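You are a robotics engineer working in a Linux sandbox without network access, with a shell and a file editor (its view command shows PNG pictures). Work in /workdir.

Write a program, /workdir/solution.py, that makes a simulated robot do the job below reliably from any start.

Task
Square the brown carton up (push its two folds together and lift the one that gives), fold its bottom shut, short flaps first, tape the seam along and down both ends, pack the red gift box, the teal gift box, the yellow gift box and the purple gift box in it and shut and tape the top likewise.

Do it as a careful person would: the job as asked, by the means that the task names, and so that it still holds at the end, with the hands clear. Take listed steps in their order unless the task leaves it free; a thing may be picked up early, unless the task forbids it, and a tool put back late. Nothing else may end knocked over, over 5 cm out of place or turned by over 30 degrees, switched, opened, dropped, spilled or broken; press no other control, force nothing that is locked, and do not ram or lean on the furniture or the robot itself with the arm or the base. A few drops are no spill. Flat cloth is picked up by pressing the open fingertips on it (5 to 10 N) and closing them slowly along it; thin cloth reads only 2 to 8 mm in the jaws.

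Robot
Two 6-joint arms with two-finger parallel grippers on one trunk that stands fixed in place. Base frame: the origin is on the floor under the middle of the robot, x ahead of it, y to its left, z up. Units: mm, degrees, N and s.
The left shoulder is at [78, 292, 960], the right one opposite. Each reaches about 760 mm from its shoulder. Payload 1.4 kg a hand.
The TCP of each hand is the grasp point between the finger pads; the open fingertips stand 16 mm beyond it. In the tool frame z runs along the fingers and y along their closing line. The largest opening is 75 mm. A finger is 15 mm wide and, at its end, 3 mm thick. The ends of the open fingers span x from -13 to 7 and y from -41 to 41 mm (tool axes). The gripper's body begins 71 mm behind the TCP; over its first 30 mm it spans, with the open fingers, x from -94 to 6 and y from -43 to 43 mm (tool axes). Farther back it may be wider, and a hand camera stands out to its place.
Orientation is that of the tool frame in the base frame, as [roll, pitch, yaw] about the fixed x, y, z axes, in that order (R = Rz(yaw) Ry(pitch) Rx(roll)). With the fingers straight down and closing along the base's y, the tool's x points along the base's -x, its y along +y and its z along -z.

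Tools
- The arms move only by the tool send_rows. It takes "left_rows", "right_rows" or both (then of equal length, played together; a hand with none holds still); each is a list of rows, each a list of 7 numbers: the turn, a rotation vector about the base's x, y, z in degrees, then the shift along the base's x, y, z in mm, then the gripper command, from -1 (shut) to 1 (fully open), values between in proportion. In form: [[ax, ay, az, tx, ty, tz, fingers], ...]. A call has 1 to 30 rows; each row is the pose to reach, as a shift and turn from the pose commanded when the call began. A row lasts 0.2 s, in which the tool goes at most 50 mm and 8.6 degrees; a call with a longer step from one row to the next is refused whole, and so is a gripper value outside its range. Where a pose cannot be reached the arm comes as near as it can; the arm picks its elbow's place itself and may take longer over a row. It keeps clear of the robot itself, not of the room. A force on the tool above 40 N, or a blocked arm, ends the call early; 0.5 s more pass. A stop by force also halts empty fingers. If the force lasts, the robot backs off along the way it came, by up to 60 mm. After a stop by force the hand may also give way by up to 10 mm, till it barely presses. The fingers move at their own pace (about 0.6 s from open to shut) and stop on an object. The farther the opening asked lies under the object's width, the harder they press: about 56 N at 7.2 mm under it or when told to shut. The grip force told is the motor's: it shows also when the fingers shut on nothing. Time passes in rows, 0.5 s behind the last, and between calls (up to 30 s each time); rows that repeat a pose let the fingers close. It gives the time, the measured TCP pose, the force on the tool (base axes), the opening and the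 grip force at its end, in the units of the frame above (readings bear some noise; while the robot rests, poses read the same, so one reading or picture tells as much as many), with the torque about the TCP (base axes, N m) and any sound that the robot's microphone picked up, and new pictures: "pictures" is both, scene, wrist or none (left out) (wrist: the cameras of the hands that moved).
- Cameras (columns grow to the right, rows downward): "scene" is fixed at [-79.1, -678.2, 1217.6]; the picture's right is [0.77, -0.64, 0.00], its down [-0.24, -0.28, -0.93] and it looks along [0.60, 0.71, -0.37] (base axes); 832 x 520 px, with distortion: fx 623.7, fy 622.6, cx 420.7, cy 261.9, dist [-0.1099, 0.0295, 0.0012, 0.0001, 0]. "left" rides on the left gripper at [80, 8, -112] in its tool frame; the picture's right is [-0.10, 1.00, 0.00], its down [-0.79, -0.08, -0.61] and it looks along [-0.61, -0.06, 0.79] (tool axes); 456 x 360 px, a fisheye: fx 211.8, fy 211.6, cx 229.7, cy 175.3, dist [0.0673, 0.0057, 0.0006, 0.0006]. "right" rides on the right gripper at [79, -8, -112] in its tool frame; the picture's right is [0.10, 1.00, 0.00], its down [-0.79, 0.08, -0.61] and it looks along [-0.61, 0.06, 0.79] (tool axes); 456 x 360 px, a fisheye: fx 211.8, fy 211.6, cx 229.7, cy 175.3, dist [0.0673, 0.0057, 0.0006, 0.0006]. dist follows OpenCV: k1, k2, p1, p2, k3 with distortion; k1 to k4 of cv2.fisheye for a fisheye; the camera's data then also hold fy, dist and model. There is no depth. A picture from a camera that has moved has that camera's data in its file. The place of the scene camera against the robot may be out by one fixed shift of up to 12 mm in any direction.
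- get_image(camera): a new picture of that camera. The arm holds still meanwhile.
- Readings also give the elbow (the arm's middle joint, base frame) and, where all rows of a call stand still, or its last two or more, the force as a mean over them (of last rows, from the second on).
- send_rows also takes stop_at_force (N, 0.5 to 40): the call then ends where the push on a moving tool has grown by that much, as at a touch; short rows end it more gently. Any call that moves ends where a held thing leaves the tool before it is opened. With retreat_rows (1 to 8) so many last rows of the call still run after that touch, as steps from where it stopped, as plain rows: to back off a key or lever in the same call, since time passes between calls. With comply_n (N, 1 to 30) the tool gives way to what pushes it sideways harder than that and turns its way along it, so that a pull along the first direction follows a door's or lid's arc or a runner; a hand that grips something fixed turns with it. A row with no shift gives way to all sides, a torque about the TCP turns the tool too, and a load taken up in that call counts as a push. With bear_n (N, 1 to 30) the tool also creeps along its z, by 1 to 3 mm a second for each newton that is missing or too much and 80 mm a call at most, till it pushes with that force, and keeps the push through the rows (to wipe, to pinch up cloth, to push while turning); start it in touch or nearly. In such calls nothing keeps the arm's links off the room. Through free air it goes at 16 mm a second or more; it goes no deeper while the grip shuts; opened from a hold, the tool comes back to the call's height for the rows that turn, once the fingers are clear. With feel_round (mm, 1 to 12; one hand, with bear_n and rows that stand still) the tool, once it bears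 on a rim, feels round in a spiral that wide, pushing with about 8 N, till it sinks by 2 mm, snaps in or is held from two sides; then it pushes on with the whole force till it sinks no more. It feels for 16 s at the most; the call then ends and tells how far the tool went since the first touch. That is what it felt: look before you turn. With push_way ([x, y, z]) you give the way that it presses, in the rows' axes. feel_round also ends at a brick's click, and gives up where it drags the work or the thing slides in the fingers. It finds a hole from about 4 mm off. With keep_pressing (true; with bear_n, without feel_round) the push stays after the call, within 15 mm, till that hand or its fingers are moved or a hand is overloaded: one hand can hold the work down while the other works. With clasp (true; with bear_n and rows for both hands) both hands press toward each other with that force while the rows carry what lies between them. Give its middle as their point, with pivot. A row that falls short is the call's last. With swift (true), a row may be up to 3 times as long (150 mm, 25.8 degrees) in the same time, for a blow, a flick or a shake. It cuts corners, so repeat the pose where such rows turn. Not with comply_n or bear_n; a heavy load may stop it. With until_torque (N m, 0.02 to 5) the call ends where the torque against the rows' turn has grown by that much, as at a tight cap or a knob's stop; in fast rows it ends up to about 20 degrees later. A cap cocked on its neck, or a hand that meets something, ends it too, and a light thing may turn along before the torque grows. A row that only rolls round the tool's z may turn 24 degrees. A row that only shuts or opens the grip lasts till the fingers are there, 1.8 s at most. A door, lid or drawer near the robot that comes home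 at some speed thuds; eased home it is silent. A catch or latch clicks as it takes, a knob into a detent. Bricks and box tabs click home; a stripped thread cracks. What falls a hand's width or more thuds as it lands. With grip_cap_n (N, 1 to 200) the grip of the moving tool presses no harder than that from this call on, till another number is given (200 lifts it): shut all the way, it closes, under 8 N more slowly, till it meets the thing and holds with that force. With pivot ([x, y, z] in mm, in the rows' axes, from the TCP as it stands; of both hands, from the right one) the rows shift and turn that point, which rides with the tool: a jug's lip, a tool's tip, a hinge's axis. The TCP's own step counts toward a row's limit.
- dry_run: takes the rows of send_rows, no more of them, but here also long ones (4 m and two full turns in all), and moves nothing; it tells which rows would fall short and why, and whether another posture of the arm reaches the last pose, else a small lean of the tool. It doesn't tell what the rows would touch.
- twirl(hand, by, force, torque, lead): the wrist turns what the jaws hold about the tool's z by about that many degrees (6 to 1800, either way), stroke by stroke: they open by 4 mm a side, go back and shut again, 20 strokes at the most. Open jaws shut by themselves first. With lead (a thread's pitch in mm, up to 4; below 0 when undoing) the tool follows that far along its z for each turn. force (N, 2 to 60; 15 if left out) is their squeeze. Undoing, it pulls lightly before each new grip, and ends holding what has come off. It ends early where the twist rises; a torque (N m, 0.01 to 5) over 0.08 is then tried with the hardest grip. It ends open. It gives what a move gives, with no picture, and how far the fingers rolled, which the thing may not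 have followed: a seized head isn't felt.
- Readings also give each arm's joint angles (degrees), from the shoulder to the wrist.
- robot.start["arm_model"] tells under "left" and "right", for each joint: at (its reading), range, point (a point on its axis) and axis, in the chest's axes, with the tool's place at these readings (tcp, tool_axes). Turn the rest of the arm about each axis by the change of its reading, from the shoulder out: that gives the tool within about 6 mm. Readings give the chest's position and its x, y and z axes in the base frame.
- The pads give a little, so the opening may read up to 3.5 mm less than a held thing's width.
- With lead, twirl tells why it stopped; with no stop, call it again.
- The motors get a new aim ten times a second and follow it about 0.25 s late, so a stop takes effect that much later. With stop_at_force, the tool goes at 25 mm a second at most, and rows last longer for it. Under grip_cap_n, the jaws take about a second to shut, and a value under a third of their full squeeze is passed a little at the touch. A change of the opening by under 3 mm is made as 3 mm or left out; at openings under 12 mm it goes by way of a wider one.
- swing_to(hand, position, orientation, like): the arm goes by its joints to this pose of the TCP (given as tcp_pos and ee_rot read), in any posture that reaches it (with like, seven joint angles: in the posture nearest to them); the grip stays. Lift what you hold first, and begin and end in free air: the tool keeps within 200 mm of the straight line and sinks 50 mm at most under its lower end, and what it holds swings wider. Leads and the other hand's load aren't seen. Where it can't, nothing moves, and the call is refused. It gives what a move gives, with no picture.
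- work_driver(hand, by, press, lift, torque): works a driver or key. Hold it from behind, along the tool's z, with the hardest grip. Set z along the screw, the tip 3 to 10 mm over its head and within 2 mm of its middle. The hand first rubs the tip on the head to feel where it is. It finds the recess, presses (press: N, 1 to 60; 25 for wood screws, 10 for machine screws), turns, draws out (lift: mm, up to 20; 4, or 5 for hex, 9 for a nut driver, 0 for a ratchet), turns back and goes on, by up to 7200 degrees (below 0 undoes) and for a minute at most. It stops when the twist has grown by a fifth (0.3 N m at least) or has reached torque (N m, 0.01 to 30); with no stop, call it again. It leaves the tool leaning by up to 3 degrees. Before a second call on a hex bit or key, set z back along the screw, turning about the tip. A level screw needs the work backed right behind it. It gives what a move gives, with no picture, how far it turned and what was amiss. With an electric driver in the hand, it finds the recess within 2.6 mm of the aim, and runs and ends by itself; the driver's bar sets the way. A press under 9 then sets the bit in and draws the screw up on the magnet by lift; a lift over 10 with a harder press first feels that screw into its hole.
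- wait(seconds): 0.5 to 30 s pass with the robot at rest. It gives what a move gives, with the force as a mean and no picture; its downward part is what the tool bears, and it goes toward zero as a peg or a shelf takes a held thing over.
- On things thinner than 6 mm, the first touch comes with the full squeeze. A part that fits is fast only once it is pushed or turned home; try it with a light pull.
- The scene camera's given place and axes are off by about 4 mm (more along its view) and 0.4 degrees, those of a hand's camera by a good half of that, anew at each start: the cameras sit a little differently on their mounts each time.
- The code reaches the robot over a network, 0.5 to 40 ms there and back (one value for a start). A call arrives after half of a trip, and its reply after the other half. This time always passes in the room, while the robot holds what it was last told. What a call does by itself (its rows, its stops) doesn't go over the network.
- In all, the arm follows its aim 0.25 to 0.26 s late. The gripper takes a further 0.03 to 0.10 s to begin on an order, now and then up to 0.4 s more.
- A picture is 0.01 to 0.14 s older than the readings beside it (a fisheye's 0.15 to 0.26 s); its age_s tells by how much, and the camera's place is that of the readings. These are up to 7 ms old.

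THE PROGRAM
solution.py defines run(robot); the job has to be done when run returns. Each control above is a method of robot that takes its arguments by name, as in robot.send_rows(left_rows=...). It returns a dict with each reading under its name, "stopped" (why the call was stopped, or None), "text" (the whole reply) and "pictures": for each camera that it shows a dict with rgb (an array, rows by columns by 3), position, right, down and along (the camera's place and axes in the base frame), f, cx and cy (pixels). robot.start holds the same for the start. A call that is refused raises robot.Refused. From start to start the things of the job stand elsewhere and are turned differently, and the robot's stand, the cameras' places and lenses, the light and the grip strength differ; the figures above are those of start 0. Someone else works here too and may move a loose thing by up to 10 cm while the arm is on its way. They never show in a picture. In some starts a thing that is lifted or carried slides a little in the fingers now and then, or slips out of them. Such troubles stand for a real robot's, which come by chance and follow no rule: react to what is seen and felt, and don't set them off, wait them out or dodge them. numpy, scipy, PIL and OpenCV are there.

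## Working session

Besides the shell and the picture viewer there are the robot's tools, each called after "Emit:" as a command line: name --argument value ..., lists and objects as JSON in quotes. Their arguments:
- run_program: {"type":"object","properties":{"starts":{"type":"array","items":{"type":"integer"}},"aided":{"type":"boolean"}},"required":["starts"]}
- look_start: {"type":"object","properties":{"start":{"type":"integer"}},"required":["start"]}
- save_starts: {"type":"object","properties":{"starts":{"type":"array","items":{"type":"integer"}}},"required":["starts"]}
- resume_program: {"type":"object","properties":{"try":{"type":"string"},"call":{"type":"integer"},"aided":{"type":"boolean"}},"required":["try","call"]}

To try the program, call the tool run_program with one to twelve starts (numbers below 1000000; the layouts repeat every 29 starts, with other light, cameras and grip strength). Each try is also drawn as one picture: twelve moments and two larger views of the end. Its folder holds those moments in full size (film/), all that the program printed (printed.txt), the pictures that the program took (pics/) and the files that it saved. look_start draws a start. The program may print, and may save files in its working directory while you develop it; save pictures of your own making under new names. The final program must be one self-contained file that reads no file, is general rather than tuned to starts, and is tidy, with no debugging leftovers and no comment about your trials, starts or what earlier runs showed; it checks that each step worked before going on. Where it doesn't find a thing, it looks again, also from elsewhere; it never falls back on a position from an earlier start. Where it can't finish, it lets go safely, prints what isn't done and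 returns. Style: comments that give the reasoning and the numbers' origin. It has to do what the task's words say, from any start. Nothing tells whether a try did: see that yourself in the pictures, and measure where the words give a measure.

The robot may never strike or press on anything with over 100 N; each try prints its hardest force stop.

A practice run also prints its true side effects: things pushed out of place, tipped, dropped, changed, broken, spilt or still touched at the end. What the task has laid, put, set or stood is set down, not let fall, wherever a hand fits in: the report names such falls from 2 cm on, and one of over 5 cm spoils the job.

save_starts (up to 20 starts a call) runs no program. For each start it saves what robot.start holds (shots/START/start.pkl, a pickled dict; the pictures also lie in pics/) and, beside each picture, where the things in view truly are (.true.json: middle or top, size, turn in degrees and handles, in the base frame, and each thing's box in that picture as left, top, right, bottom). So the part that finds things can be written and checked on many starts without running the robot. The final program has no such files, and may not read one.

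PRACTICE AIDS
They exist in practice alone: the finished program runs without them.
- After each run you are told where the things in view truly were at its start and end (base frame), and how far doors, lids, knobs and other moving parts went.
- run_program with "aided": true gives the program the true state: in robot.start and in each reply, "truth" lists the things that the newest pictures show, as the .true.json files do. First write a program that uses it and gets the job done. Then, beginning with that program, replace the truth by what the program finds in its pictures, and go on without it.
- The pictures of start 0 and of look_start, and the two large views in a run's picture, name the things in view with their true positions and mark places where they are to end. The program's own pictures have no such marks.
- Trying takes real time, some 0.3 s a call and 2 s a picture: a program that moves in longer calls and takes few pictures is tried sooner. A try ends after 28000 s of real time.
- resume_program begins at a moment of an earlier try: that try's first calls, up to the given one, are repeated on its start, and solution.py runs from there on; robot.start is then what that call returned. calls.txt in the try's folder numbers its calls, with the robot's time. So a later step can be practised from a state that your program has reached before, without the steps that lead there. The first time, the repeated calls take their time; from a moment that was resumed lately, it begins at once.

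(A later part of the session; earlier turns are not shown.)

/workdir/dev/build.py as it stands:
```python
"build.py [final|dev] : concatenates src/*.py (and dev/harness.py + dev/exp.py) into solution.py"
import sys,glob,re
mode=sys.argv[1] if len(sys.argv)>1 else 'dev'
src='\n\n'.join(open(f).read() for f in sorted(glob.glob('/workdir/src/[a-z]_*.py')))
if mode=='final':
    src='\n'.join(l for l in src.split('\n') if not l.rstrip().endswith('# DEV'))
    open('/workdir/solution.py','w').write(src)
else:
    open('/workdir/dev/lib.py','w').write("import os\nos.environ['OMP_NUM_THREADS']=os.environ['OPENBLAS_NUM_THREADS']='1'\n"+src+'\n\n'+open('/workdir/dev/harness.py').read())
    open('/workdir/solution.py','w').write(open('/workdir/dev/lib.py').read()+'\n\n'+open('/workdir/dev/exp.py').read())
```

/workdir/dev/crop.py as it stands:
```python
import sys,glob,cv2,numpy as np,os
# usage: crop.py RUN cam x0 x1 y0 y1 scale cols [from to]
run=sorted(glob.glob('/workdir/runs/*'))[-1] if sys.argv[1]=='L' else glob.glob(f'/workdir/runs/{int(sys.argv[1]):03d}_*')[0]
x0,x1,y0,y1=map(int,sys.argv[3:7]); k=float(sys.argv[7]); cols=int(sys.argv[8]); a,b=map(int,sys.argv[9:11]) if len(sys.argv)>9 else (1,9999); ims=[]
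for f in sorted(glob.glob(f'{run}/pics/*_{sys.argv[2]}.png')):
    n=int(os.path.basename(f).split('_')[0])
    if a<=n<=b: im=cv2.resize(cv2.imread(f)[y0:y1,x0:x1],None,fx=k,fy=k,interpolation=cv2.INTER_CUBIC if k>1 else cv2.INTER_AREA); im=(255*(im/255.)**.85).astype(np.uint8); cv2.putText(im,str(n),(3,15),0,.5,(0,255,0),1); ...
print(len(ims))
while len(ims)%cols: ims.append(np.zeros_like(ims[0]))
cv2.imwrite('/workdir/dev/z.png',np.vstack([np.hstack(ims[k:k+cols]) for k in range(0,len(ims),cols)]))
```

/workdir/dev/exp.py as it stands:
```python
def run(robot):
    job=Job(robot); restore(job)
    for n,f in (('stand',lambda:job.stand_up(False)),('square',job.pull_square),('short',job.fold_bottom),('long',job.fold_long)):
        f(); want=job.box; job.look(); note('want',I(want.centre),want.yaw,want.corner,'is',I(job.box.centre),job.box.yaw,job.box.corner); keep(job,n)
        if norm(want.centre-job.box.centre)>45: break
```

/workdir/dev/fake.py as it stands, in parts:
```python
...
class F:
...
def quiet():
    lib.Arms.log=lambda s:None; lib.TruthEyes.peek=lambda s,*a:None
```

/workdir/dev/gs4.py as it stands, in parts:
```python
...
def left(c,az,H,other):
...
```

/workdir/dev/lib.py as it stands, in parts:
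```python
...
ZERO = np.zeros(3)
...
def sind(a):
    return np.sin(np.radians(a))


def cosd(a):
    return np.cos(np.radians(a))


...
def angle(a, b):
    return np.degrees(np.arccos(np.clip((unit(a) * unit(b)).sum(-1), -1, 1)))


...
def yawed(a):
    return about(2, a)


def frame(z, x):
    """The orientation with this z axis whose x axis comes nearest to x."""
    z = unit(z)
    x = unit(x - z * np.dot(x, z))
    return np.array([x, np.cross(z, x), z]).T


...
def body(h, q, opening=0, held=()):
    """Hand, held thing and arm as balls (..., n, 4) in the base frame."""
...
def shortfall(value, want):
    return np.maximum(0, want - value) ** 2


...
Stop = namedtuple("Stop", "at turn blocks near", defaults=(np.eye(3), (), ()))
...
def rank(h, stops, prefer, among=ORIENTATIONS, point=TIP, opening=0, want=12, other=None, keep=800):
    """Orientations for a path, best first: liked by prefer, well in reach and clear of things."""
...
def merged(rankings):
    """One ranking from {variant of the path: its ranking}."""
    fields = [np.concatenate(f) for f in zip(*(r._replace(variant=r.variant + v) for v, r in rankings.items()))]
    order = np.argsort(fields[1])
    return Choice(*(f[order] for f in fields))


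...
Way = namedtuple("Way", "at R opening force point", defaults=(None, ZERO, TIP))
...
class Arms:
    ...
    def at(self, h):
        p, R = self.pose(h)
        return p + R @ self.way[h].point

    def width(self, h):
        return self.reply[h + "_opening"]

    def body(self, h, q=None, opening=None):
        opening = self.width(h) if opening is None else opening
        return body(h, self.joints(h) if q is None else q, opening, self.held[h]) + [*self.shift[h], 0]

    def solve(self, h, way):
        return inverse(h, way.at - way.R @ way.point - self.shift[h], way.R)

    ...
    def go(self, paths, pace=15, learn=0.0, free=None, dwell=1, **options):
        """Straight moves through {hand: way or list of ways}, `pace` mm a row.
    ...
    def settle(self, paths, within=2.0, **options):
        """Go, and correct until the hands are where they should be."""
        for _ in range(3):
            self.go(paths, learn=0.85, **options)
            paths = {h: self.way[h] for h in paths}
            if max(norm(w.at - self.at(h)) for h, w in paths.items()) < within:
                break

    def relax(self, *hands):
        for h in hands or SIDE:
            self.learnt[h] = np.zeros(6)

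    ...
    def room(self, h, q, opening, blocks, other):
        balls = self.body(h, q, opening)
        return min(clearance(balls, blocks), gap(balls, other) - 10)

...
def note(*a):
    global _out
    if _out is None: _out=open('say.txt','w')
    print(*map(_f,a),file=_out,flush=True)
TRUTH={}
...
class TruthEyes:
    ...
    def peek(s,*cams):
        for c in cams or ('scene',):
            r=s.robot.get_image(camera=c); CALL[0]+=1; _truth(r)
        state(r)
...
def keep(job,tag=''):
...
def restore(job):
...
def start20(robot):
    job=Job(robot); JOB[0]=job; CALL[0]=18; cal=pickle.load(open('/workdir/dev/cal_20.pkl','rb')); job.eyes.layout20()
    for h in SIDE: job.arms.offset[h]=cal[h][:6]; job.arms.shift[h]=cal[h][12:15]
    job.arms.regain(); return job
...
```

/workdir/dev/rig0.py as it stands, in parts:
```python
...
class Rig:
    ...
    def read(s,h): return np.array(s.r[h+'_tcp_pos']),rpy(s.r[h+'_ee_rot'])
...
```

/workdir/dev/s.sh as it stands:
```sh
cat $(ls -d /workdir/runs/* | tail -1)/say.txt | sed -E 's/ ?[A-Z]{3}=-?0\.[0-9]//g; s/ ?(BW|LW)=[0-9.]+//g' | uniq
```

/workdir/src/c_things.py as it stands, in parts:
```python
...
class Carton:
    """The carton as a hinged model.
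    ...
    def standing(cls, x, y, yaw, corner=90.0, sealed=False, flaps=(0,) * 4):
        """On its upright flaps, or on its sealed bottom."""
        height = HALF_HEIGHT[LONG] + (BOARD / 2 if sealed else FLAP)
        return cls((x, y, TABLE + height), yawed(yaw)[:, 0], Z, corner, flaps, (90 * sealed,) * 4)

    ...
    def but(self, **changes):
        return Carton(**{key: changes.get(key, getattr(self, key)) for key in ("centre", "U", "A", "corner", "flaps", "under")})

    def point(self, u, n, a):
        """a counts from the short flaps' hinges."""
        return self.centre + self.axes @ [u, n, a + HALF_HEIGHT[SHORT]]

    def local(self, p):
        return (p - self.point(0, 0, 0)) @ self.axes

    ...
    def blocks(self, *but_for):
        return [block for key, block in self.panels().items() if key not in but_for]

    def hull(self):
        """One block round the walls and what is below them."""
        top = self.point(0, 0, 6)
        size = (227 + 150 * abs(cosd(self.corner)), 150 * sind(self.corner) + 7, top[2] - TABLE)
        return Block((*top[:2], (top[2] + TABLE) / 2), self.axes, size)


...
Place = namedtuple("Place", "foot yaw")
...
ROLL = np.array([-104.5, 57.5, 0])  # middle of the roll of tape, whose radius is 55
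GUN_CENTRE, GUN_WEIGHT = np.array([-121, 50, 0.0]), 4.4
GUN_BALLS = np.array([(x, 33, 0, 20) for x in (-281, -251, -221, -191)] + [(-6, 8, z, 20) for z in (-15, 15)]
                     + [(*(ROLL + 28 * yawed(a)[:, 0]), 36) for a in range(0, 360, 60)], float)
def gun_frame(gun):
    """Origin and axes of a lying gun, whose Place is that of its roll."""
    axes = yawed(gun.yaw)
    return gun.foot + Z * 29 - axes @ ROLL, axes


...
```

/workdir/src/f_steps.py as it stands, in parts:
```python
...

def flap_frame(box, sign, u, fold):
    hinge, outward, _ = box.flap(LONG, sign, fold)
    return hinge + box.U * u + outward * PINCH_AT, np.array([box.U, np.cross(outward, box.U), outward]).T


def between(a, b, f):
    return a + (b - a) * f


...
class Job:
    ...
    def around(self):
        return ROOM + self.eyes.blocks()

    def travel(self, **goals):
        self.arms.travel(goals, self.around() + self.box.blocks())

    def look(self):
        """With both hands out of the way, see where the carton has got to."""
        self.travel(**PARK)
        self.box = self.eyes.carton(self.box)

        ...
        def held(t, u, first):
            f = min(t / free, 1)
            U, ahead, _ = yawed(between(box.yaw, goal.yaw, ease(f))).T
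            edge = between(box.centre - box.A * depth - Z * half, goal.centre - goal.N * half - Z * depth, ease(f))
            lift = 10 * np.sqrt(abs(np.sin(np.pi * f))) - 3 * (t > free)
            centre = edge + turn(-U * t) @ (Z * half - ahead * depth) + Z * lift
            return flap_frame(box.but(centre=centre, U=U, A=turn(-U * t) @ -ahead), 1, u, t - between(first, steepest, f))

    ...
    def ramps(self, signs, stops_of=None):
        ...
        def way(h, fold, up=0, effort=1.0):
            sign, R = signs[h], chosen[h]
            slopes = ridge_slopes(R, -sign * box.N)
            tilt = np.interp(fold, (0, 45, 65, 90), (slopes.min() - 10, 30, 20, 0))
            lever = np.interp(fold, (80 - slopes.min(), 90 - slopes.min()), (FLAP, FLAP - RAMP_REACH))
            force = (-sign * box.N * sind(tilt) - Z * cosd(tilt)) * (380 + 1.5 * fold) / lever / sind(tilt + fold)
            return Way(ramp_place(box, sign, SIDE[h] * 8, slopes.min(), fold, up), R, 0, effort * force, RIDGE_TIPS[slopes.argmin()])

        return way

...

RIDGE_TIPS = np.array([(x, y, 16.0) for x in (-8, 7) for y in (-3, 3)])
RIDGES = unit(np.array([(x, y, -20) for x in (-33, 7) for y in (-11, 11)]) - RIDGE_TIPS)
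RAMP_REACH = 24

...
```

```bash
cd /workdir && cat >> src/f_steps.py <<'EOF'
EOF
python3 - <<'EOF'
s=open('/workdir/src/f_steps.py').read()
a=s.index("\n\nRIDGE_TIPS = ")
tail=s[a:]; s=s[:a]
s=s.replace("\n\ndef flap_frame(",tail.rstrip('\n').replace("\n\nRIDGE_TIPS","\nRIDGE_TIPS",1)+"\n\n\ndef flap_frame(",1)
s+='''
    # -------- taping

    def grip_gun(self, way):
        arms = self.arms
        self.travel(right=way._replace(at=way.at + 75 * Z, opening=52))
        arms.settle({"right": way._replace(at=way.at + 40 * Z)})
        arms.settle({"right": way}, pace=12)
        arms.go({"right": way._replace(opening=0)}, dwell=5, grip_cap_n=200)
        note('handle', arms.width("right"))  # DEV

    def leave_gun(self, way):
        arms = self.arms
        arms.load["right"], arms.held["right"] = (ZERO, 0.0), ()
        arms.go({"right": way._replace(at=way.at - 3 * Z)}, pace=4)
        arms.go({"right": way._replace(opening=52)}, dwell=3)
        arms.relax()
        arms.go({"right": way._replace(at=way.at + 70 * Z)})

    def slide_gun(self, goal):
        """Slide and turn the lying gun on its board."""
        arms, start = self.arms, self.eyes.gun
        path = [Place(between(start.foot, goal.foot, f), between(start.yaw, goal.yaw, f)) for f in np.linspace(0, 1, 7)]
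        grips = [gun_grip(lean, -1, -226) for lean in (0, 8, 16, 24)]
        grip = max(grips, key=lambda g: min(14, *(arms.solve("right", on_gun(p, g))[1] for p in path)))
        self.grip_gun(on_gun(start, grip))
        arms.go({"right": [on_gun(p, grip)._replace(force=2.5 * Z) for p in path]}, pace=9)
        self.leave_gun(on_gun(goal, grip))
        self.eyes.gun = goal

    def gun_station(self):
        """Where the gun must lie for the working grip, which the last joint can't turn to as the gun is found."""
        gun, options = self.eyes.gun, []
        for back, yaw in ((b, a) for b in range(0, 141, 20) for a in range(10, 81, 3)):
            place = Place(gun.foot - back * yawed(gun.yaw)[:, 0], yaw)
            way = on_gun(place, WORKING_GRIP)
            margin = min(self.arms.solve("right", way._replace(at=way.at + z * Z))[1] for z in (0, 75))
            options.append((shortfall(margin, 9) + back / 20 + yaw / 10, back, yaw, place))
        note('station', min(options)[:3])  # DEV
        return min(options)[-1]

    def take_gun(self):
        arms, way = self.arms, on_gun(self.eyes.gun, WORKING_GRIP)
        self.grip_gun(way)
        p, R = WORKING_GRIP
        arms.held["right"] = (np.c_[(GUN_BALLS[:, :3] - p) @ R, GUN_BALLS[:, 3]],)
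        arms.load["right"] = ((GUN_CENTRE - p) @ R, GUN_WEIGHT)
        self.station, self.eyes.gun = self.eyes.gun, None
        arms.go({"right": [way._replace(at=way.at + z * Z) for z in (15, 75)]}, pace=10)

    def put_gun(self):
        arms, way = self.arms, on_gun(self.station, WORKING_GRIP)
        self.travel(pace=26, right=way._replace(at=way.at + 75 * Z))
        arms.go({"right": way._replace(at=way.at + 25 * Z)}, learn=0.8)
        arms.go({"right": way._replace(at=way.at + 8 * Z)}, pace=8, learn=0.8)
        arms.go({"right": way}, pace=4)
        self.leave_gun(way)
        self.eyes.gun = self.station

    def tape(self):
        """Roll the gun up the right wall, along the seam and down the left wall, and cut."""
        arms, U = self.arms, self.box.U
        grip_at, grip = WORKING_GRIP
        wall, top = 113.5 + ROLLER, 5.8 + ROLLER  # where the roller's middle is when it touches

        def gun(u, a, tilt, force=ZERO):
            axes = np.array([U * sind(tilt) - Z * cosd(tilt), Z * sind(tilt) + U * cosd(tilt), -self.box.N]).T
            return Way(self.box.point(u, 0, a), axes @ grip, None, force, -grip_at @ grip)

        def follow(sign):
            """The roller on an end wall shows how far the carton has slid."""
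            slid = self.box.local(arms.at("right"))[0] - sign * wall
            note('slid', slid)  # DEV
            self.box = self.box.but(centre=self.box.centre + U * slid)

        # The left hand's two fingertips hold the two long flaps down, and the carton against the roller.
        holder = frame(U * cosd(40) - Z * sind(40), -U)
        hold = lambda a, opening, force: Way(self.box.point(-52, 0, a), holder, opening, force)
        self.travel(pace=26, right=gun(wall + 40, -20, -3))
        self.travel(left=hold(90, 75, ZERO))
        arms.settle({"left": hold(62, 75, ZERO), "right": gun(wall + 18, -42, -3)})
        arms.go({"left": [hold(38, 70, -4 * Z), hold(24, 56, -9 * Z), hold(12, 46, -11 * Z)]}, pace=8, learn=0.5, free={"left": Z})
        arms.go({"left": hold(7, 44, -12 * Z)}, pace=8)
        self.eyes.peek()  # DEV
        arms.go({"right": gun(wall, -42, -3, -1 * U)}, pace=5, learn=0.6, free={"right": U})
        arms.go({"left": hold(7, 44, 3 * U - 12 * Z), "right": gun(wall, -42, -3, -4.5 * U)}, pace=5, learn=0.6, free={"left": Z, "right": U})
        for a in (-22, -2):
            arms.go({"right": gun(wall, a, -3, 1.5 * Z - 4.5 * U)}, pace=6, learn=0.4, free={"right": U})
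            self.eyes.peek()  # DEV
        follow(1)
        still = arms.way["left"]._replace(force=-12 * Z)
        arms.go({"left": [still] * 2, "right": [gun(wall - 4, top + 4, 0, 2 * Z - U), gun(wall - 28, top + 5, 0, -U)]}, pace=6)
        arms.go({"right": [gun(wall - 32, top, 0, -U - 6 * Z), gun(70, top, 0, -U - 7 * Z)]}, pace=7, learn=0.6, free={"right": Z})
        arms.go({"right": gun(35, top, 4, -U - 7 * Z)}, pace=7, learn=0.6, free={"right": Z})
        self.eyes.peek()  # DEV

        # The tape holds the flaps now. The left hand makes way, and presses beside the seam.
        along = [(0, top, 14), (-40, top, 30), (-75, top, 45), (-100, top, 54)]
        down = [(-wall - 10, 0, 56), (-wall, -48, 56), (-wall - 8, -48, 28)]
        passing = np.concatenate([arms.body("right", arms.solve("right", gun(*w))[0]) for w in along + down])
        rankings = {u: rank("left", [Stop(self.box.point(u, 56, a), blocks=self.around(), near=[self.box.hull()]) for a in (6, 45)],
                            lambda G: (angle(G[..., 2], -Z) - 50) ** 2 / 100, other=passing, want=18) for u in (-70, -35, 0, 35)}
        best = merged(rankings)
        note('press', best.cost[0], best.room[0], best.variant[0], (self.box.axes.T @ best.R[0]).T[[0, 2]].round(2).tolist())  # DEV
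        press = lambda a, force=ZERO: Way(self.box.point(best.variant[0], 56, a), best.R[0], 0, force)
        arms.relax("left")
        arms.go({"left": [hold(10, 44, ZERO)._replace(at=arms.at("left")), hold(60, 44, ZERO)]})
        self.travel(left=press(50))
        arms.go({"left": press(20)}, learn=0.8)
        arms.go({"left": [press(6, -2 * Z), press(6, -10 * Z)]}, pace=9)
        self.eyes.peek()  # DEV
        for w in along:
            arms.go({"right": gun(*w, -U - 7 * Z)}, pace=8, learn=0.6, free={"right": Z})
        self.eyes.peek()  # DEV
        arms.go({"right": [gun(-108, top, 56, -U - 3 * Z), gun(-wall - 10, top - 4, 56, -U), gun(-wall - 12, -14, 56, -Z)]}, pace=6, learn=0.6)
        self.eyes.peek()  # DEV
        arms.go({"left": press(6, -2 * U - 10 * Z), "right": gun(-wall, -16, 56, 3.8 * U)}, pace=6, learn=0.5, free={"left": Z, "right": U})
        self.eyes.peek()  # DEV
        for a in (-32, -48):
            arms.go({"right": gun(-wall, a, 56, 3.8 * U - Z)}, pace=6, learn=0.5, free={"right": U})
            self.eyes.peek()  # DEV
        follow(-1)
        for u, a, tilt, push in ((0, -48, 44, 3), (-4, -48, 34, 3), (-8, -48, 24, 2), (-8, -60, 24, 2), (-30, -60, 24, 0), (-50, -50, 30, 0)):
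            arms.go({"right": gun(-wall + u, a, tilt, push * U)}, pace=7)
            self.eyes.peek()  # DEV
            if "snap" in arms.heard[-1]:
                break
        arms.relax()
        arms.go({"left": [press(6), press(50)], "right": [gun(-wall - 35, -40, 40), gun(-wall - 35, 50, 40)]})
        self.box = self.box.but(flaps=(90,) * 4)
        self.travel(pace=26, right=gun(wall, 80, 0))
'''
s=s.replace('''    def travel(self, **goals):
        self.arms.travel(goals, self.around() + self.box.blocks())''','''    def travel(self, pace=42, **goals):
        self.arms.travel(goals, self.around() + self.box.blocks(), pace)''')
s=s.replace('''

def flap_frame(''','''

def gun_grip(lean, side, x):
    """The hand on the gun's handle, in the gun's frame; side 1 has its camera toward the nose."""
    return np.array([x, 33, -6.0]), frame((sind(lean), 0, -cosd(lean)), side * X)


WORKING_GRIP = gun_grip(12, 1, -188)


def on_gun(gun, grip):
    origin, axes = gun_frame(gun)
    return Way(origin + axes @ grip[0], axes @ grip[1], point=ZERO)


def flap_frame(''',1)
open('/workdir/src/f_steps.py','w').write(s)
s=open('/workdir/src/c_things.py').read()
s=s.replace("GUN_CENTRE, GUN_WEIGHT","ROLLER = 12.5  # radius\nGUN_CENTRE, GUN_WEIGHT")
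open('/workdir/src/c_things.py','w').write(s)
EOF
cat > dev/t5.py <<'EOF'
from fake import *
quiet(); r=F(); job=start20(r); r.arms=job.arms; job.box=Carton.standing(453,-147,-53.7,flaps=(90,90,53,53)); t=time.time(); job.look(); home=job.eyes.gun
for f in (lambda:job.slide_gun(job.gun_station()),job.take_gun,job.tape,job.put_gun,lambda:job.slide_gun(home)):
    f(); print('--',r.t,time.time()-t)
EOF
python3 dev/build.py; python3 dev/t5.py 2>&1 | cut -c1-150 | tail -40
```

```text
travel {'left': (275, 54), 'right': (172, 50)}
station [2.5 0 25]
travel {'right': (671, 38)}
handle 0.0
-- 18.3 0.515528678894043
travel {'right': (761, 30)}
handle 0.0
-- 32.9 0.824474573135376
travel {'right': (640, 35)}
travel {'left': (330, 23)}
LAG left 107.0
LAG left 107.0
slid 0.0
LAG left 107.0
LAG left 107.0
LAG left 107.0
press 4.7 12.2 -70.0 [[0.26 -0.49 0.83] [0.54 -0.64 -0.55]]
travel {'left': (641, 4)}
slid 0.0
travel {'right': (757, 26)}
-- 119.0 3.191040277481079
travel {'right': (552, 43)}
-- 136.00000000000003 3.4549551010131836
travel {'right': (754, 30)}
handle 0.0
-- 154.20000000000005 3.763685464859009
```

```bash
cd /workdir && cat > dev/exp.py <<'EOF'
def run(robot):
    job=Job(robot); restore(job); job.box=job.box.but(flaps=(90,90,53,53)); job.home=job.eyes.gun
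    job.slide_gun(job.gun_station()); job.eyes.peek('right'); note(TRUTH.get('red tape gun'),job.eyes.gun)
    job.take_gun(); job.eyes.peek('right'); note(TRUTH.get('red tape gun')); keep(job,'gun')
    job.tape(); keep(job,'taped'); job.put_gun(); job.eyes.peek('right'); note(TRUTH.get('red tape gun')); job.look(); job.eyes.peek('left','right'); keep(job,'put')
EOF
python3 dev/build.py
```

```text
(no output)
```

Emit:
resume_program --try "057_start20" --call 125 --aided true

```text
start 20: the program ran to its end; ended at 453 s after 77 calls; force stops 0; side effects: none; picture: runs/058_start20/film.png
truly, at the start (base frame, mm): red gift box middle [485.0, 70.0, 786.0], turned 89.0 degrees; brown carton inside top [358.0, -156.0, 818.0], turned -84.0 degrees; teal gift box middle [492.0, 170.0, 786.0], turned 82.0 degrees; yellow gift box middle [385.0, 77.0, 786.0], turned 84.0 degrees; purple gift box middle [393.0, 177.0, 786.0], turned 91.0 degrees; brown carton left bottom flap middle [314.0, -126.0, 748.0], turned to 0.0 degrees (shut 90.0, open 0.0); brown carton front bottom flap middle [314.0, -161.0, 742.0], turned to 0.0 degrees (shut 90.0, open 0.0); brown carton left wall middle [399.0, -117.0, 748.0], turned to 2.0 degrees (shut 90.0, open 0.0); brown carton back bottom flap middle [331.0, -310.0, 751.0], turned to 0.0 degrees (shut 90.0, open 0.0); brown carton back wall middle [419.0, -301.0, 751.0], turned to 178.0 degrees (shut 90.0, open 0.0); brown carton right bottom flap middle [338.0, -345.0, 744.0], turned to -0.0 degrees (shut 90.0, open 0.0); brown carton left top flap middle [483.0, -107.0, 748.0], turned to 0.0 degrees (shut 90.0, open 0.0); brown carton front top flap middle [491.0, -142.0, 742.0], turned to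 0.0 degrees (shut 90.0, open 0.0); brown carton right wall middle [423.0, -336.0, 744.0], turned to 2.0 degrees (shut 90.0, open 0.0); gift board middle [439.0, 123.0, 744.0], turned 86.0 degrees; brown carton back top flap middle [507.0, -291.0, 751.0], turned to 0.0 degrees (shut 90.0, open 0.0)
truly, at the end (base frame, mm): brown carton middle [387.0, -187.0, 866.0], turned -54.0 degrees; red gift box middle [485.0, 70.0, 786.0], turned 89.0 degrees; brown carton inside top [449.0, -142.0, 911.0], turned -54.0 degrees; teal gift box middle [492.0, 170.0, 786.0], turned 82.0 degrees; yellow gift box middle [385.0, 77.0, 786.0], turned 84.0 degrees; purple gift box middle [393.0, 177.0, 786.0], turned 91.0 degrees; brown carton left bottom flap middle [405.0, -83.0, 912.0], turned to 91.3 degrees (shut 90.0, open 0.0); brown carton front bottom flap middle [418.0, -165.0, 917.0], turned to 90.2 degrees (shut 90.0, open 0.0); brown carton left wall middle [383.0, -52.0, 866.0], turned to 89.3 degrees (shut 90.0, open 0.0); brown carton back bottom flap middle [481.0, -120.0, 917.0], turned to 90.3 degrees (shut 90.0, open 0.0); brown carton left top flap middle [383.0, -52.0, 782.0], turned to 0.0 degrees (shut 90.0, open 0.0); brown carton right bottom flap middle [493.0, -202.0, 913.0], turned to 90.0 degrees (shut 90.0, open 0.0); brown carton front top flap middle [388.0, -187.0, 778.0], turned to 1.1 degrees (shut 90.0, open 0.0); brown carton right wall middle [516.0, -232.0, 866.0], turned to 89.3 degrees (shut 90.0, open 0.0); gift board middle [439.0, 123.0, 744.0], turned 86.0 degrees; brown carton back top flap middle [511.0, -98.0, 778.0], turned to 0.7 degrees (shut 90.0, open 0.0)
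truly, parts that move: brown carton left bottom flap turns from 90 (shut) to 0 (open) degrees: 0 at the start, 0 to 151.3 on the way, 91.3 at the end; brown carton front bottom flap turns from 90 (shut) to 0 (open) degrees: 0 at the start, 0 to 90.4 on the way, 90.2 at the end; brown carton left wall turns from 90 (shut) to 0 (open) degrees: 2 at the start, 2 to 135 on the way, 89.3 at the end; brown carton back bottom flap turns from 90 (shut) to 0 (open) degrees: 0 at the start, -17 to 90.4 on the way, 90.3 at the end; brown carton back wall turns from 90 (shut) to 0 (open) degrees: 178 at the start, 45 to 178 on the way, 90.7 at the end; brown carton right bottom flap turns from 90 (shut) to 0 (open) degrees: -0 at the start, -2.6 to 135.3 on the way, 90 at the end; brown carton left top flap turns from 90 (shut) to 0 (open) degrees: 0 at the start, 0 to 0 on the way, 0 at the end; brown carton front top flap turns from 90 (shut) to 0 (open) degrees: 0 at the start, 0 to 1.1 on the way, 1.1 at the end
```

```bash
cd /workdir && sh dev/s.sh | cut -c1-210
```

```text
station [2.5 0 25]
travel {'right': (671, 38)}
126 314s l(-422,58,78) e(2,-1,0) F(0,0,0) o75 r(263,-290,-64) e(1,1,2) F(0,0,-1) o52  
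127 315s r(263,-290,-99) e(1,1,3) F(0,0,-1) o52  
128 316s r(263,-291,-101) e(0,1,0) F(0,0,-1) o52  
129 317s r(263,-293,-140) e(1,-1,1) F(0,0,-2) o52  
130 318s r(262,-292,-142) e(0,-1,-1) F(0,0,-2) o52  
131 320s r(262,-292,-143) e(0,0,-1) F(0,0,-1) o22  
handle 21.8
132 323s r(334,-314,-140) e(0,0,1) F(0,0,1) o22  
133 324s r(334,-314,-142) e(0,0,3) F(0,0,-3) o22  
134 326s r(333,-313,-143) e(-1,1,-1) F(0,0,-1) o52  
135 328s r(332,-313,-77) e(-2,1,-5) F(0,0,2) o52  
      (453,-147,866)y-54 LBF=91 RBF=88 RW=89 t90
{'name': 'red tape gun', 'centre': [469.0, -548.0, 777.0], 'size': [307.0, 125.0, 58.0], 'yaw': 24.0, 'tilt': 0, 'foot_top_z': [748.0, 806.0], 'handles': [[391.0, -603.0, 777.0]], 'call': 136} Place(foot=array(
travel {'right': (761, 26)}
137 334s r(342,-279,-63) e(1,-2,4) F(0,1,-1) o52  
138 335s  
139 336s r(342,-278,-98) e(0,-2,4) F(0,1,-2) o52  
140 337s r(340,-277,-102) e(-1,0,-1) F(0,1,-1) o52  
141 339s r(341,-276,-141) e(0,0,1) F(0,1,-1) o52  
142 341s r(342,-276,-142) e(1,1,0) F(0,1,-1) o22  
handle 21.8
143 344s r(341,-274,-75) e(0,2,-8) F(0,-1,1) o22  
      (453,-147,866)y-54 LBF=91 RBF=88 RW=89 t90
{'name': 'red tape gun', 'centre': [471.0, -549.0, 843.0], 'size': [307.0, 125.0, 58.0], 'yaw': 25.0, 'tilt': 2, 'foot_top_z': [811.0, 875.0], 'handles': [[393.0, -604.0, 843.0]], 'call': 144}
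145 345s  
=== KEPT gun at call 145
travel {'right': (641, 35)}
146 351s r(249,-118,33) e(83,-118,53) F(0,-1,1) o22  
147 354s r(167,1,-15) e(1,1,5) F(0,1,-1) o22  
travel {'left': (331, 24)}
148 357s l(-56,4,88) e(-4,4,-2) F(0,0,0) o75  
149 359s l(-52,2,66) e(0,2,4) F(1,0,-1) o75 r(146,0,-42) e(2,0,0) F(0,0,0) o22  
150 360s l(-51,1,60) e(1,1,-2) F(0,0,0) o75  
151 364s l(-55,-1,9) e(-3,-1,-3) F(1,0,-10) o48  
152 365s l(-50,1,8) e(2,1,1) F(1,0,-10) o44  
      (453,-147,866)y-54 BBF=90 FBF=90 LBF=91 RBF=90 RW=89 t90
154 367s r(127,1,-42) e(1,1,0) F(-1,0,0) o22  
155 369s l(-43,-1,8) e(9,-1,1) F(0,0,-10) o44 r(116,0,-42) e(-10,0,0) F(-4,-1,0) o22  rip
156 371s r(117,2,-19) e(-9,2,3) F(-4,-1,1) o22  rip
      (448,-141,866)y-54 BBF=90 FBF=90 LBF=91 RBF=90 RW=89 t90
158 372s r(116,2,-1) e(-10,2,1) F(-4,-2,1) o22  rip
      (448,-140,866)y-53 BBF=90 FBF=90 LBF=91 RBF=90 RW=89 t90
slid -9.7
160 376s l(-41,0,8) e(1,0,1) F(-2,0,-9) o44 r(85,-2,22) e(-13,-2,-2) F(0,0,0) o22  
161 379s r(66,-2,17) e(-4,-2,-2) F(-1,-1,-7) o22  rip, rip
162 381s r(32,-2,16) e(-3,-2,-2) F(-1,0,-7) o22  rip
      (448,-140,866)y-53 BBF=90 FBF=90 LBF=91 RBF=90 RW=89 t90
press 2.7 13.7 -70.0 [[-0.75 -0.55 -0.38] [0.65 -0.5 -0.56]]
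164 386s l(-51,-2,56) e(1,-2,-4) F(-1,0,1) o44  
travel {'left': (509, 13)}
165 390s l(-71,57,54) e(-1,1,4) F(0,-1,0) o0  
166 391s l(-69,57,24) e(1,1,4) F(1,-1,0) o0  
167 394s l(-73,56,6) e(-3,0,0) F(1,-1,-10) o0  
      (448,-141,866)y-54 BBF=90 FBF=90 LBF=91 RBF=90 RW=89 t90
169 396s r(-1,-1,16) e(-1,-1,-2) F(-1,0,-7) o22  rip, rip
170 400s r(-41,-3,16) e(-1,-3,-2) F(0,1,-8) o22  rip, rip
171 403s r(-76,0,16) e(-1,0,-2) F(0,1,-7) o22  rip, rip
172 405s r(-96,0,17) e(4,0,-1) F(-1,-1,-6) o22  rip
      (448,-140,866)y-53 BBF=90 FBF=90 LBF=91 RBF=90 RW=89 t90
174 408s r(-138,-1,-14) e(0,-1,0) F(0,0,0) o22  
      (448,-141,866)y-54 BBF=90 FBF=90 LBF=91 RBF=90 RW=89 t90
176 410s l(-73,55,6) e(-3,-1,0) F(-1,-1,-11) o0 r(-116,-8,-12) e(10,-8,4) F(3,1,0) o22  
      (448,-141,866)y-54 BBF=90 FBF=90 LBF=91 RBF=90 RW=89 t90
178 412s r(-116,-4,-29) e(10,-4,3) F(4,1,-2) o22  
      (448,-141,866)y-54 BBF=90 FBF=90 LBF=91 RBF=90 RW=89 t90
180 413s r(-116,-2,-48) e(10,-2,0) F(4,1,-1) o22  
      (448,-141,866)y-54 BBF=90 FBF=90 LBF=91 RBF=90 RW=89 t90
slid 9.7
182 416s r(-126,4,-49) e(0,4,-1) F(4,1,-1) o22  
      (448,-141,866)y-54 BBF=90 FBF=90 LBF=91 RBF=90 RW=89 t90
184 417s r(-129,5,-46) e(1,5,2) F(3,1,-2) o22  snap
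      (448,-141,866)y-54 BBF=90 FBF=90 LBF=91 RBF=90 RW=89 t90
186 420s l(-70,59,54) e(0,3,4) F(0,0,-1) o0 r(-140,-25,25) e(21,-25,-25) F(-4,0,6) o22  
travel {'right': (784, 19)}
187 426s r(127,0,78) e(1,0,-2) F(0,0,0) o22  
188 427s  
=== KEPT taped at call 188
travel {'right': (558, 33)}
189 434s r(348,-270,-20) e(7,6,47) F(0,0,-1) o22  
190 436s r(341,-277,-63) e(-1,0,4) F(0,0,-1) o22  
191 437s r(344,-276,-112) e(3,0,5) F(1,1,-2) o22  
192 438s r(341,-276,-133) e(0,0,1) F(0,0,-2) o22  
193 440s r(342,-275,-139) e(1,1,2) F(0,0,-2) o22  
194 442s r(344,-276,-142) e(3,0,3) F(0,0,-2) o22  
195 443s r(342,-275,-142) e(1,2,0) F(0,0,-1) o52  
196 445s r(338,-276,-74) e(-3,1,-3) F(0,-1,1) o52  
      (450,-142,866)y-54 BBF=90 FBF=90 LBF=91 RBF=90 RW=89 t90
{'name': 'red tape gun', 'centre': [473.0, -556.0, 777.0], 'size': [307.0, 125.0, 58.0], 'yaw': 26.0, 'tilt': 0, 'foot_top_z': [748.0, 806.0], 'handles': [[397.0, -613.0, 777.0]], 'call': 197}
travel {'left': (481, 23), 'right': (774, 25)}
198 452s l(-421,60,79) e(3,1,1) F(0,0,-1) o75 r(-150,-140,78) e(0,2,1) F(0,0,0) o75  
      (450,-142,866)y-54 BBF=90 FBF=90 LBF=91 RBF=90 RW=89 t90
202 453s  
=== KEPT put at call 202
```

```bash
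cd /workdir && ls runs/058_start20/pics/*.png | xargs -n1 basename | tr '\n' ' '; python3 - <<'EOF'
import cv2,glob,numpy as np
P='/workdir/runs/058_start20/pics/'
fs=sorted(glob.glob(P+'*.png'))
sc=[f for f in fs if 'scene' in f]; L=[f for f in fs if 'left' in f][-1]; R=[f for f in fs if 'right' in f][-1]
top=np.hstack([cv2.resize(cv2.imread(f),(608,480)) for f in (L,R)])
row=np.hstack([cv2.imread(f)[0:330,200:604] for f in (sc[-7],sc[-3],sc[-1])]); row=cv2.resize(row,(1216,331))
cv2.imwrite('/workdir/dev/z.png',np.vstack([top,row]))
EOF
```

```text
173_right.png 182_right.png 192_scene.png 196_scene.png 198_scene.png 202_scene.png 207_scene.png 212_scene.png 214_scene.png 216_scene.png 218_scene.png 220_scene.png 222_scene.png 224_scene.png 237_right.png 239_scene.png 240_left.png 241_right.png 
```

View /workdir/dev/z.png

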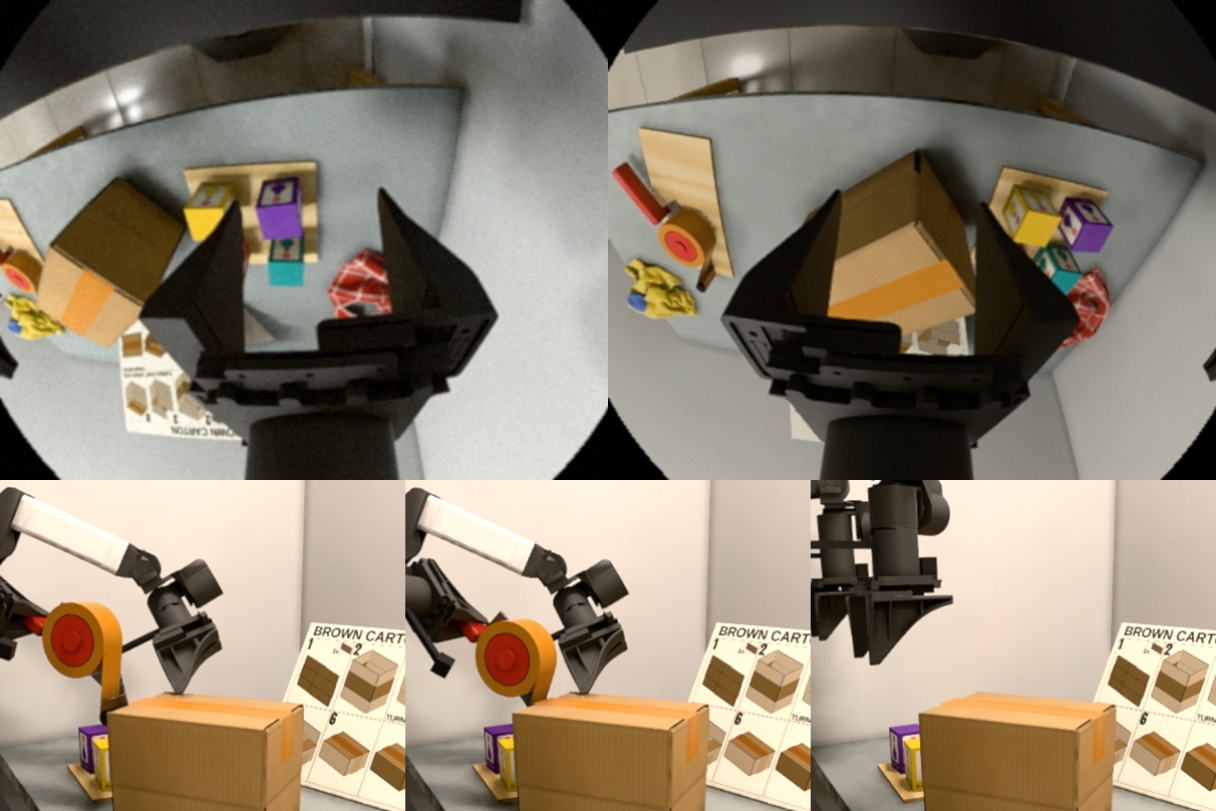

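```bash
cd /workdir && python3 dev/crop.py L scene 215 365 130 300 2.6 3 207 224
```

```text
8
```

View /workdir/dev/z.png

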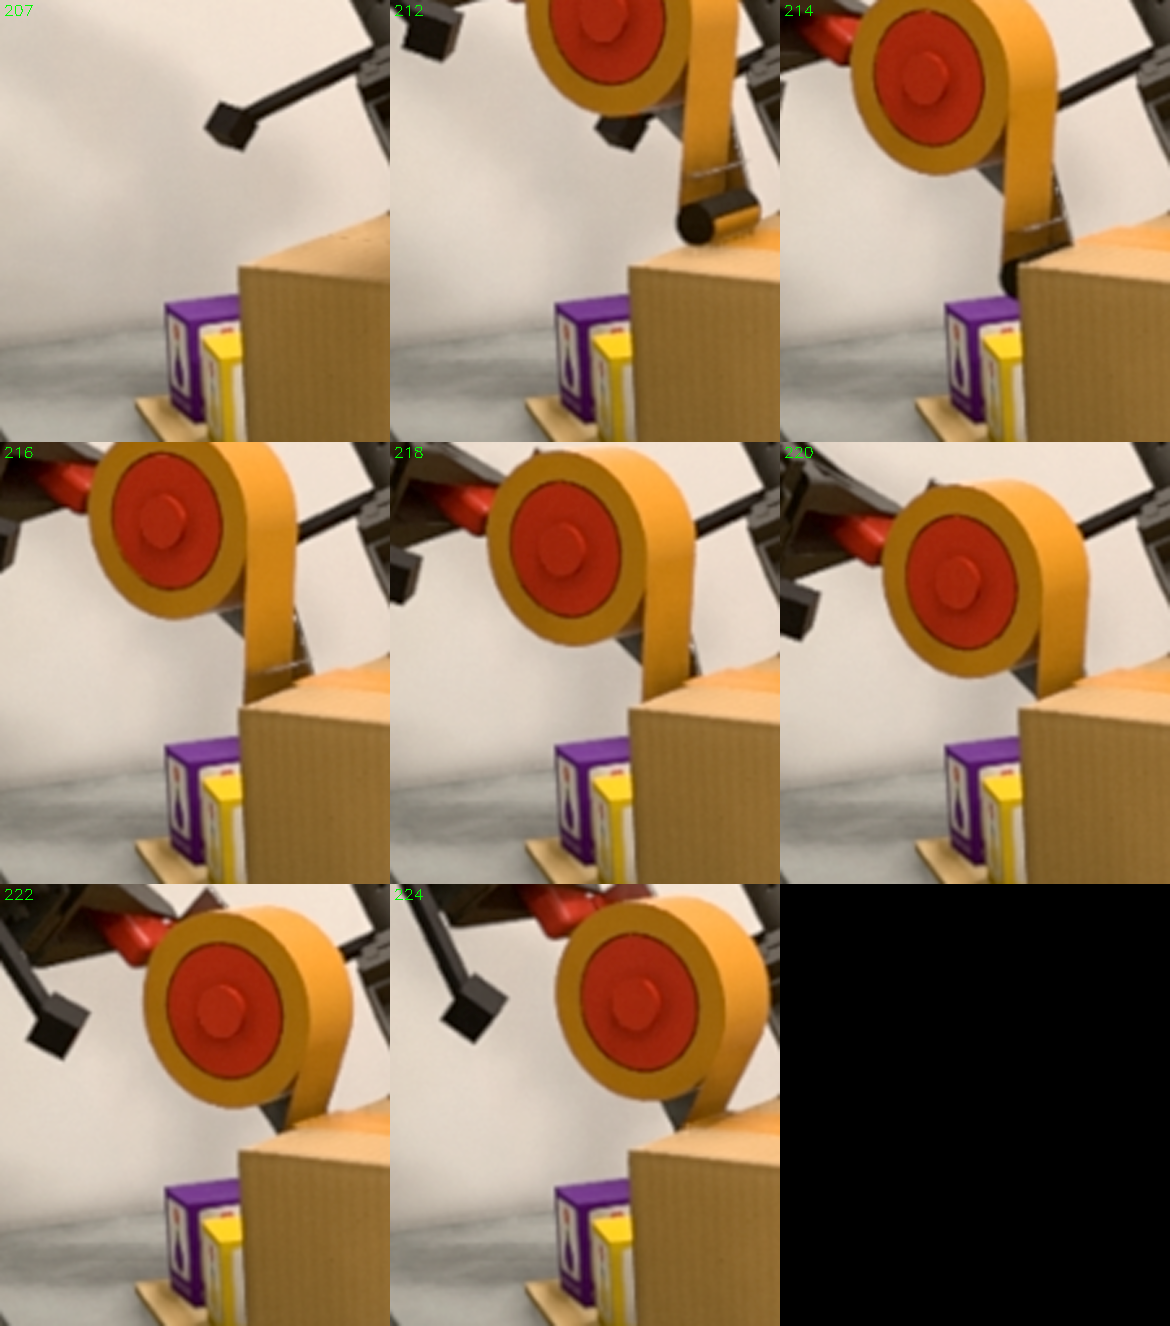

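```bash
cd /workdir && python3 - <<'EOF'
s=open('/workdir/src/f_steps.py').read()
a=s.index("    def tape(self):"); b=s.index("        # The left hand's two fingertips hold")
s=s[:a]+'''    def gun(self, u, a, tilt, force=ZERO):
        """The gun with its roller on the seam's line, its handle leaning by `tilt` to the left."""
        U, (grip_at, grip) = self.box.U, WORKING_GRIP
        axes = np.array([U * sind(tilt) - Z * cosd(tilt), Z * sind(tilt) + U * cosd(tilt), -self.box.N]).T
        return Way(self.box.point(u, 0, a), axes @ grip, None, force, -grip_at @ grip)

    def follow(self, sign):
        """The roller on an end wall shows how far the carton has slid."""
        slid = self.box.local(self.arms.at("right"))[0] - sign * ON_WALL
        note('slid', slid)  # DEV
        self.box = self.box.but(centre=self.box.centre + self.box.U * slid)

    def tape_on(self):
        """Roll the gun up the right wall and along the seam."""
        arms, U, gun, wall, top, follow = self.arms, self.box.U, self.gun, ON_WALL, ON_TOP, self.follow
'''+s[b:]
s=s.replace('''        self.eyes.peek()  # DEV
        arms.go({"right": [gun(-108, top, 56''','''        self.eyes.peek()  # DEV

    def tape_off(self):
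        """Roll down the left wall, and cut."""
        arms, U, gun, wall, top, follow = self.arms, self.box.U, self.gun, ON_WALL, ON_TOP, self.follow
        pressing = arms.way["left"]
        press = lambda a, force=ZERO: pressing._replace(at=pressing.at + (a - 6) * Z, force=force)
        arms.go({"right": [gun(-108, top, 56''')
s=s.replace("WORKING_GRIP = gun_grip(12, 1, -188)\n","WORKING_GRIP = gun_grip(12, 1, -188)\nON_WALL, ON_TOP = 113.5 + ROLLER, 5.8 + ROLLER  # the roller's middle when it touches the carton\n")
open('/workdir/src/f_steps.py','w').write(s)
EOF
cat > dev/exp.py <<'EOF'
def run(robot):
    job=Job(robot); restore(job); job.eyes.peek=lambda *a:None; job.tape_on(); del job.eyes.peek; keep(job,'corner')
    arms,U,gun,wall,top=job.arms,job.box.U,job.gun,ON_WALL,ON_TOP; L=arms.way['left']
    arms.go({"right": gun(-106, top, 60, -U - 7 * Z)}, pace=5, learn=0.6, free={"right": Z})
    arms.go({"right": gun(-112, top, 64, -U - 5 * Z)}, pace=5); job.eyes.peek()
    arms.go({"right": [gun(-114, top, 66, -U - 2 * Z), gun(-wall - 6, top - 6, 66, -U), gun(-wall - 6, -4, 66, -Z)]}, pace=6, learn=0.6); job.eyes.peek()
    arms.go({"left": L._replace(force=-2*U-10*Z), "right": gun(-wall, -4, 66, 3.8 * U)}, pace=6, learn=0.5, free={"left": Z, "right": U}); job.eyes.peek()
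    for a,t,f in ((-14,66,3.8),(-24,66,5),(-24,74,5),(-34,74,5),(-34,58,5),(-44,58,6),(-44,50,6)):
        note(a,t,f); arms.go({"right": gun(-wall, a, t, f * U - Z)}, pace=6, learn=0.5, free={"right": U}); job.eyes.peek()
EOF
python3 dev/build.py
```

```text
(no output)
```

Emit:
resume_program --try "058_start20" --call 145 --aided true

```text
start 20: the program ran to its end; ended at 424 s after 44 calls; force stops 0; side effects: carton back bottom is still touched; tape gun is still touched; picture: runs/059_start20/film.png
truly, at the start (base frame, mm): red gift box middle [485.0, 70.0, 786.0], turned 89.0 degrees; brown carton inside top [358.0, -156.0, 818.0], turned -84.0 degrees; teal gift box middle [492.0, 170.0, 786.0], turned 82.0 degrees; yellow gift box middle [385.0, 77.0, 786.0], turned 84.0 degrees; purple gift box middle [393.0, 177.0, 786.0], turned 91.0 degrees; brown carton left bottom flap middle [314.0, -126.0, 748.0], turned to 0.0 degrees (shut 90.0, open 0.0); brown carton front bottom flap middle [314.0, -161.0, 742.0], turned to 0.0 degrees (shut 90.0, open 0.0); brown carton left wall middle [399.0, -117.0, 748.0], turned to 2.0 degrees (shut 90.0, open 0.0); brown carton back bottom flap middle [331.0, -310.0, 751.0], turned to 0.0 degrees (shut 90.0, open 0.0); brown carton back wall middle [419.0, -301.0, 751.0], turned to 178.0 degrees (shut 90.0, open 0.0); brown carton right bottom flap middle [338.0, -345.0, 744.0], turned to -0.0 degrees (shut 90.0, open 0.0); brown carton left top flap middle [483.0, -107.0, 748.0], turned to 0.0 degrees (shut 90.0, open 0.0); brown carton front top flap middle [491.0, -142.0, 742.0], turned to 0.0 degrees (shut 90.0, open 0.0); brown carton right wall middle [423.0, -336.0, 744.0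], turned to 2.0 degrees (shut 90.0, open 0.0); gift board middle [439.0, 123.0, 744.0], turned 86.0 degrees; brown carton back top flap middle [507.0, -291.0, 751.0], turned to 0.0 degrees (shut 90.0, open 0.0)
truly, at the end (base frame, mm): brown carton middle [389.0, -186.0, 866.0], turned -52.0 degrees; red gift box middle [485.0, 70.0, 786.0], turned 89.0 degrees; brown carton inside top [449.0, -138.0, 911.0], turned -52.0 degrees; teal gift box middle [492.0, 170.0, 786.0], turned 82.0 degrees; yellow gift box middle [385.0, 77.0, 786.0], turned 84.0 degrees; purple gift box middle [393.0, 177.0, 786.0], turned 91.0 degrees; brown carton left bottom flap middle [404.0, -81.0, 912.0], turned to 91.3 degrees (shut 90.0, open 0.0); red tape gun middle [324.0, 21.0, 993.0], turned -54.0 degrees; brown carton back bottom flap middle [481.0, -115.0, 917.0], turned to 90.3 degrees (shut 90.0, open 0.0); brown carton left wall middle [381.0, -51.0, 866.0], turned to 89.4 degrees (shut 90.0, open 0.0); brown carton front bottom flap middle [419.0, -162.0, 917.0], turned to 90.1 degrees (shut 90.0, open 0.0); brown carton left top flap middle [381.0, -51.0, 781.0], turned to 0.0 degrees (shut 90.0, open 0.0); brown carton right bottom flap middle [496.0, -196.0, 913.0], turned to 90.0 degrees (shut 90.0, open 0.0); brown carton back top flap middle [510.0, -92.0, 778.0], turned to 0.6 degrees (shut 90.0, open 0.0); brown carton right wall middle [520.0, -226.0, 866.0], turned to 89.4 degrees (shut 90.0, open 0.0); brown carton front top flap middle [390.0, -185.0, 778.0], turned to 1.1 degrees (shut 90.0, open 0.0)
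truly, parts that move: brown carton left bottom flap turns from 90 (shut) to 0 (open) degrees: 0 at the start, 0 to 91.4 on the way, 91.3 at the end; brown carton front bottom flap turns from 90 (shut) to 0 (open) degrees: 0 at the start, 0 to 90.3 on the way, 90.1 at the end; brown carton left wall turns from 90 (shut) to 0 (open) degrees: 2 at the start, 2 to 89.4 on the way, 89.4 at the end; brown carton back bottom flap turns from 90 (shut) to 0 (open) degrees: 0 at the start, 0 to 90.3 on the way, 90.3 at the end; brown carton back wall turns from 90 (shut) to 0 (open) degrees: 178 at the start, 90.6 to 178 on the way, 90.6 at the end; brown carton right bottom flap turns from 90 (shut) to 0 (open) degrees: -0 at the start, -0 to 90 on the way, 90 at the end; brown carton left top flap turns from 90 (shut) to 0 (open) degrees: 0 at the start, 0 to 0 on the way, 0 at the end; brown carton front top flap turns from 90 (shut) to 0 (open) degrees: 0 at the start, 0 to 1.1 on the way, 1.1 at the end
```

```bash
cd /workdir && sh dev/s.sh | cut -c1-210 | tail -48
```

```text
153 367s r(127,1,-42) e(1,1,0) F(-1,0,0) o22  
154 369s l(-44,-2,8) e(8,-2,1) F(1,0,-11) o44 r(124,1,-42) e(-2,1,0) F(-4,-1,0) o22  rip
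155 371s r(113,-1,-21) e(-13,-1,1) F(-4,-1,1) o22  
156 372s r(113,1,0) e(-13,1,2) F(-3,-1,1) o22  
slid -12.8
157 376s l(-36,-1,8) e(3,-1,1) F(-2,0,-9) o44 r(85,-2,22) e(-13,-2,-1) F(0,-1,0) o22  
158 379s r(68,-2,16) e(-2,-2,-2) F(-1,-1,-7) o22  snap, rip, rip
159 381s r(32,0,16) e(-3,0,-2) F(-1,-1,-6) o22  rip
press 2.2 14.2 -70.0 [[-0.75 -0.55 -0.38] [0.65 -0.5 -0.56]]
160 386s l(-52,-2,55) e(0,-2,-5) F(-1,0,1) o44  
travel {'left': (510, 13)}
161 390s l(-71,56,52) e(-1,0,2) F(0,-1,0) o0  
162 391s l(-70,57,23) e(0,1,3) F(1,-1,0) o0  
163 394s l(-72,56,6) e(-2,0,0) F(1,-1,-10) o0  
164 396s r(-1,-2,16) e(-1,-2,-2) F(0,0,-7) o22  rip, rip
165 400s r(-42,-3,16) e(-2,-3,-2) F(0,1,-8) o22  rip, rip
166 402s r(-76,-1,16) e(-1,-1,-2) F(0,1,-7) o22  rip, rip
167 405s r(-96,0,17) e(4,0,-1) F(-1,0,-7) o22  rip
168 406s  
=== KEPT corner at call 168
169 408s r(-128,3,-13) e(-22,3,-31) F(1,1,-2) o22  
170 409s r(-120,3,-8) e(-8,3,-27) F(0,-1,1) o22  
      (446,-138,866)y-54 BBF=90 FBF=90 LBF=91 RBF=90 RW=89 t90
172 412s r(-121,-5,-3) e(11,-5,1) F(0,0,0) o22  
      (446,-138,866)y-54 BBF=90 FBF=90 LBF=91 RBF=90 RW=89 t90
174 413s l(-73,55,6) e(-3,-1,0) F(0,-1,-10) o0 r(-116,-9,0) e(10,-9,4) F(5,2,-1) o22  rip
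      (446,-138,866)y-54 BBF=90 FBF=90 LBF=91 RBF=90 RW=89 t90
-14 66 3.8
176 414s r(-116,-4,-14) e(10,-4,0) F(4,1,-1) o22  
      (446,-138,866)y-54 BBF=90 FBF=90 LBF=91 RBF=90 RW=89 t90
-24 66 5
178 416s r(-116,-3,-22) e(10,-3,2) F(6,1,-2) o22  rip
      (446,-138,866)y-54 BBF=90 FBF=90 LBF=91 RBF=90 RW=89 t90
-24 74 5
180 417s r(-114,-1,-27) e(12,-1,-3) F(4,0,0) o22  
      (450,-138,866)y-52 BBF=90 FBF=90 LBF=91 RBF=90 RW=89 t90
-34 74 5
182 418s r(-114,1,-33) e(12,1,1) F(4,0,0) o22  rip
      (450,-138,866)y-52 BBF=90 FBF=90 LBF=91 RBF=90 RW=89 t90
-34 58 5
184 421s r(-113,-2,-35) e(13,-2,-1) F(4,0,-1) o22  
      (450,-138,866)y-52 BBF=90 FBF=90 LBF=91 RBF=90 RW=89 t90
-44 58 6
186 422s r(-113,-2,-41) e(13,-2,3) F(6,0,-1) o22  
      (450,-138,866)y-52 BBF=90 FBF=90 LBF=91 RBF=90 RW=89 t90
-44 50 6
188 424s r(-112,-3,-46) e(14,-3,-2) F(6,1,-2) o22  
      (450,-138,866)y-52 BBF=90 FBF=90 LBF=91 RBF=90 RW=89 t90
```

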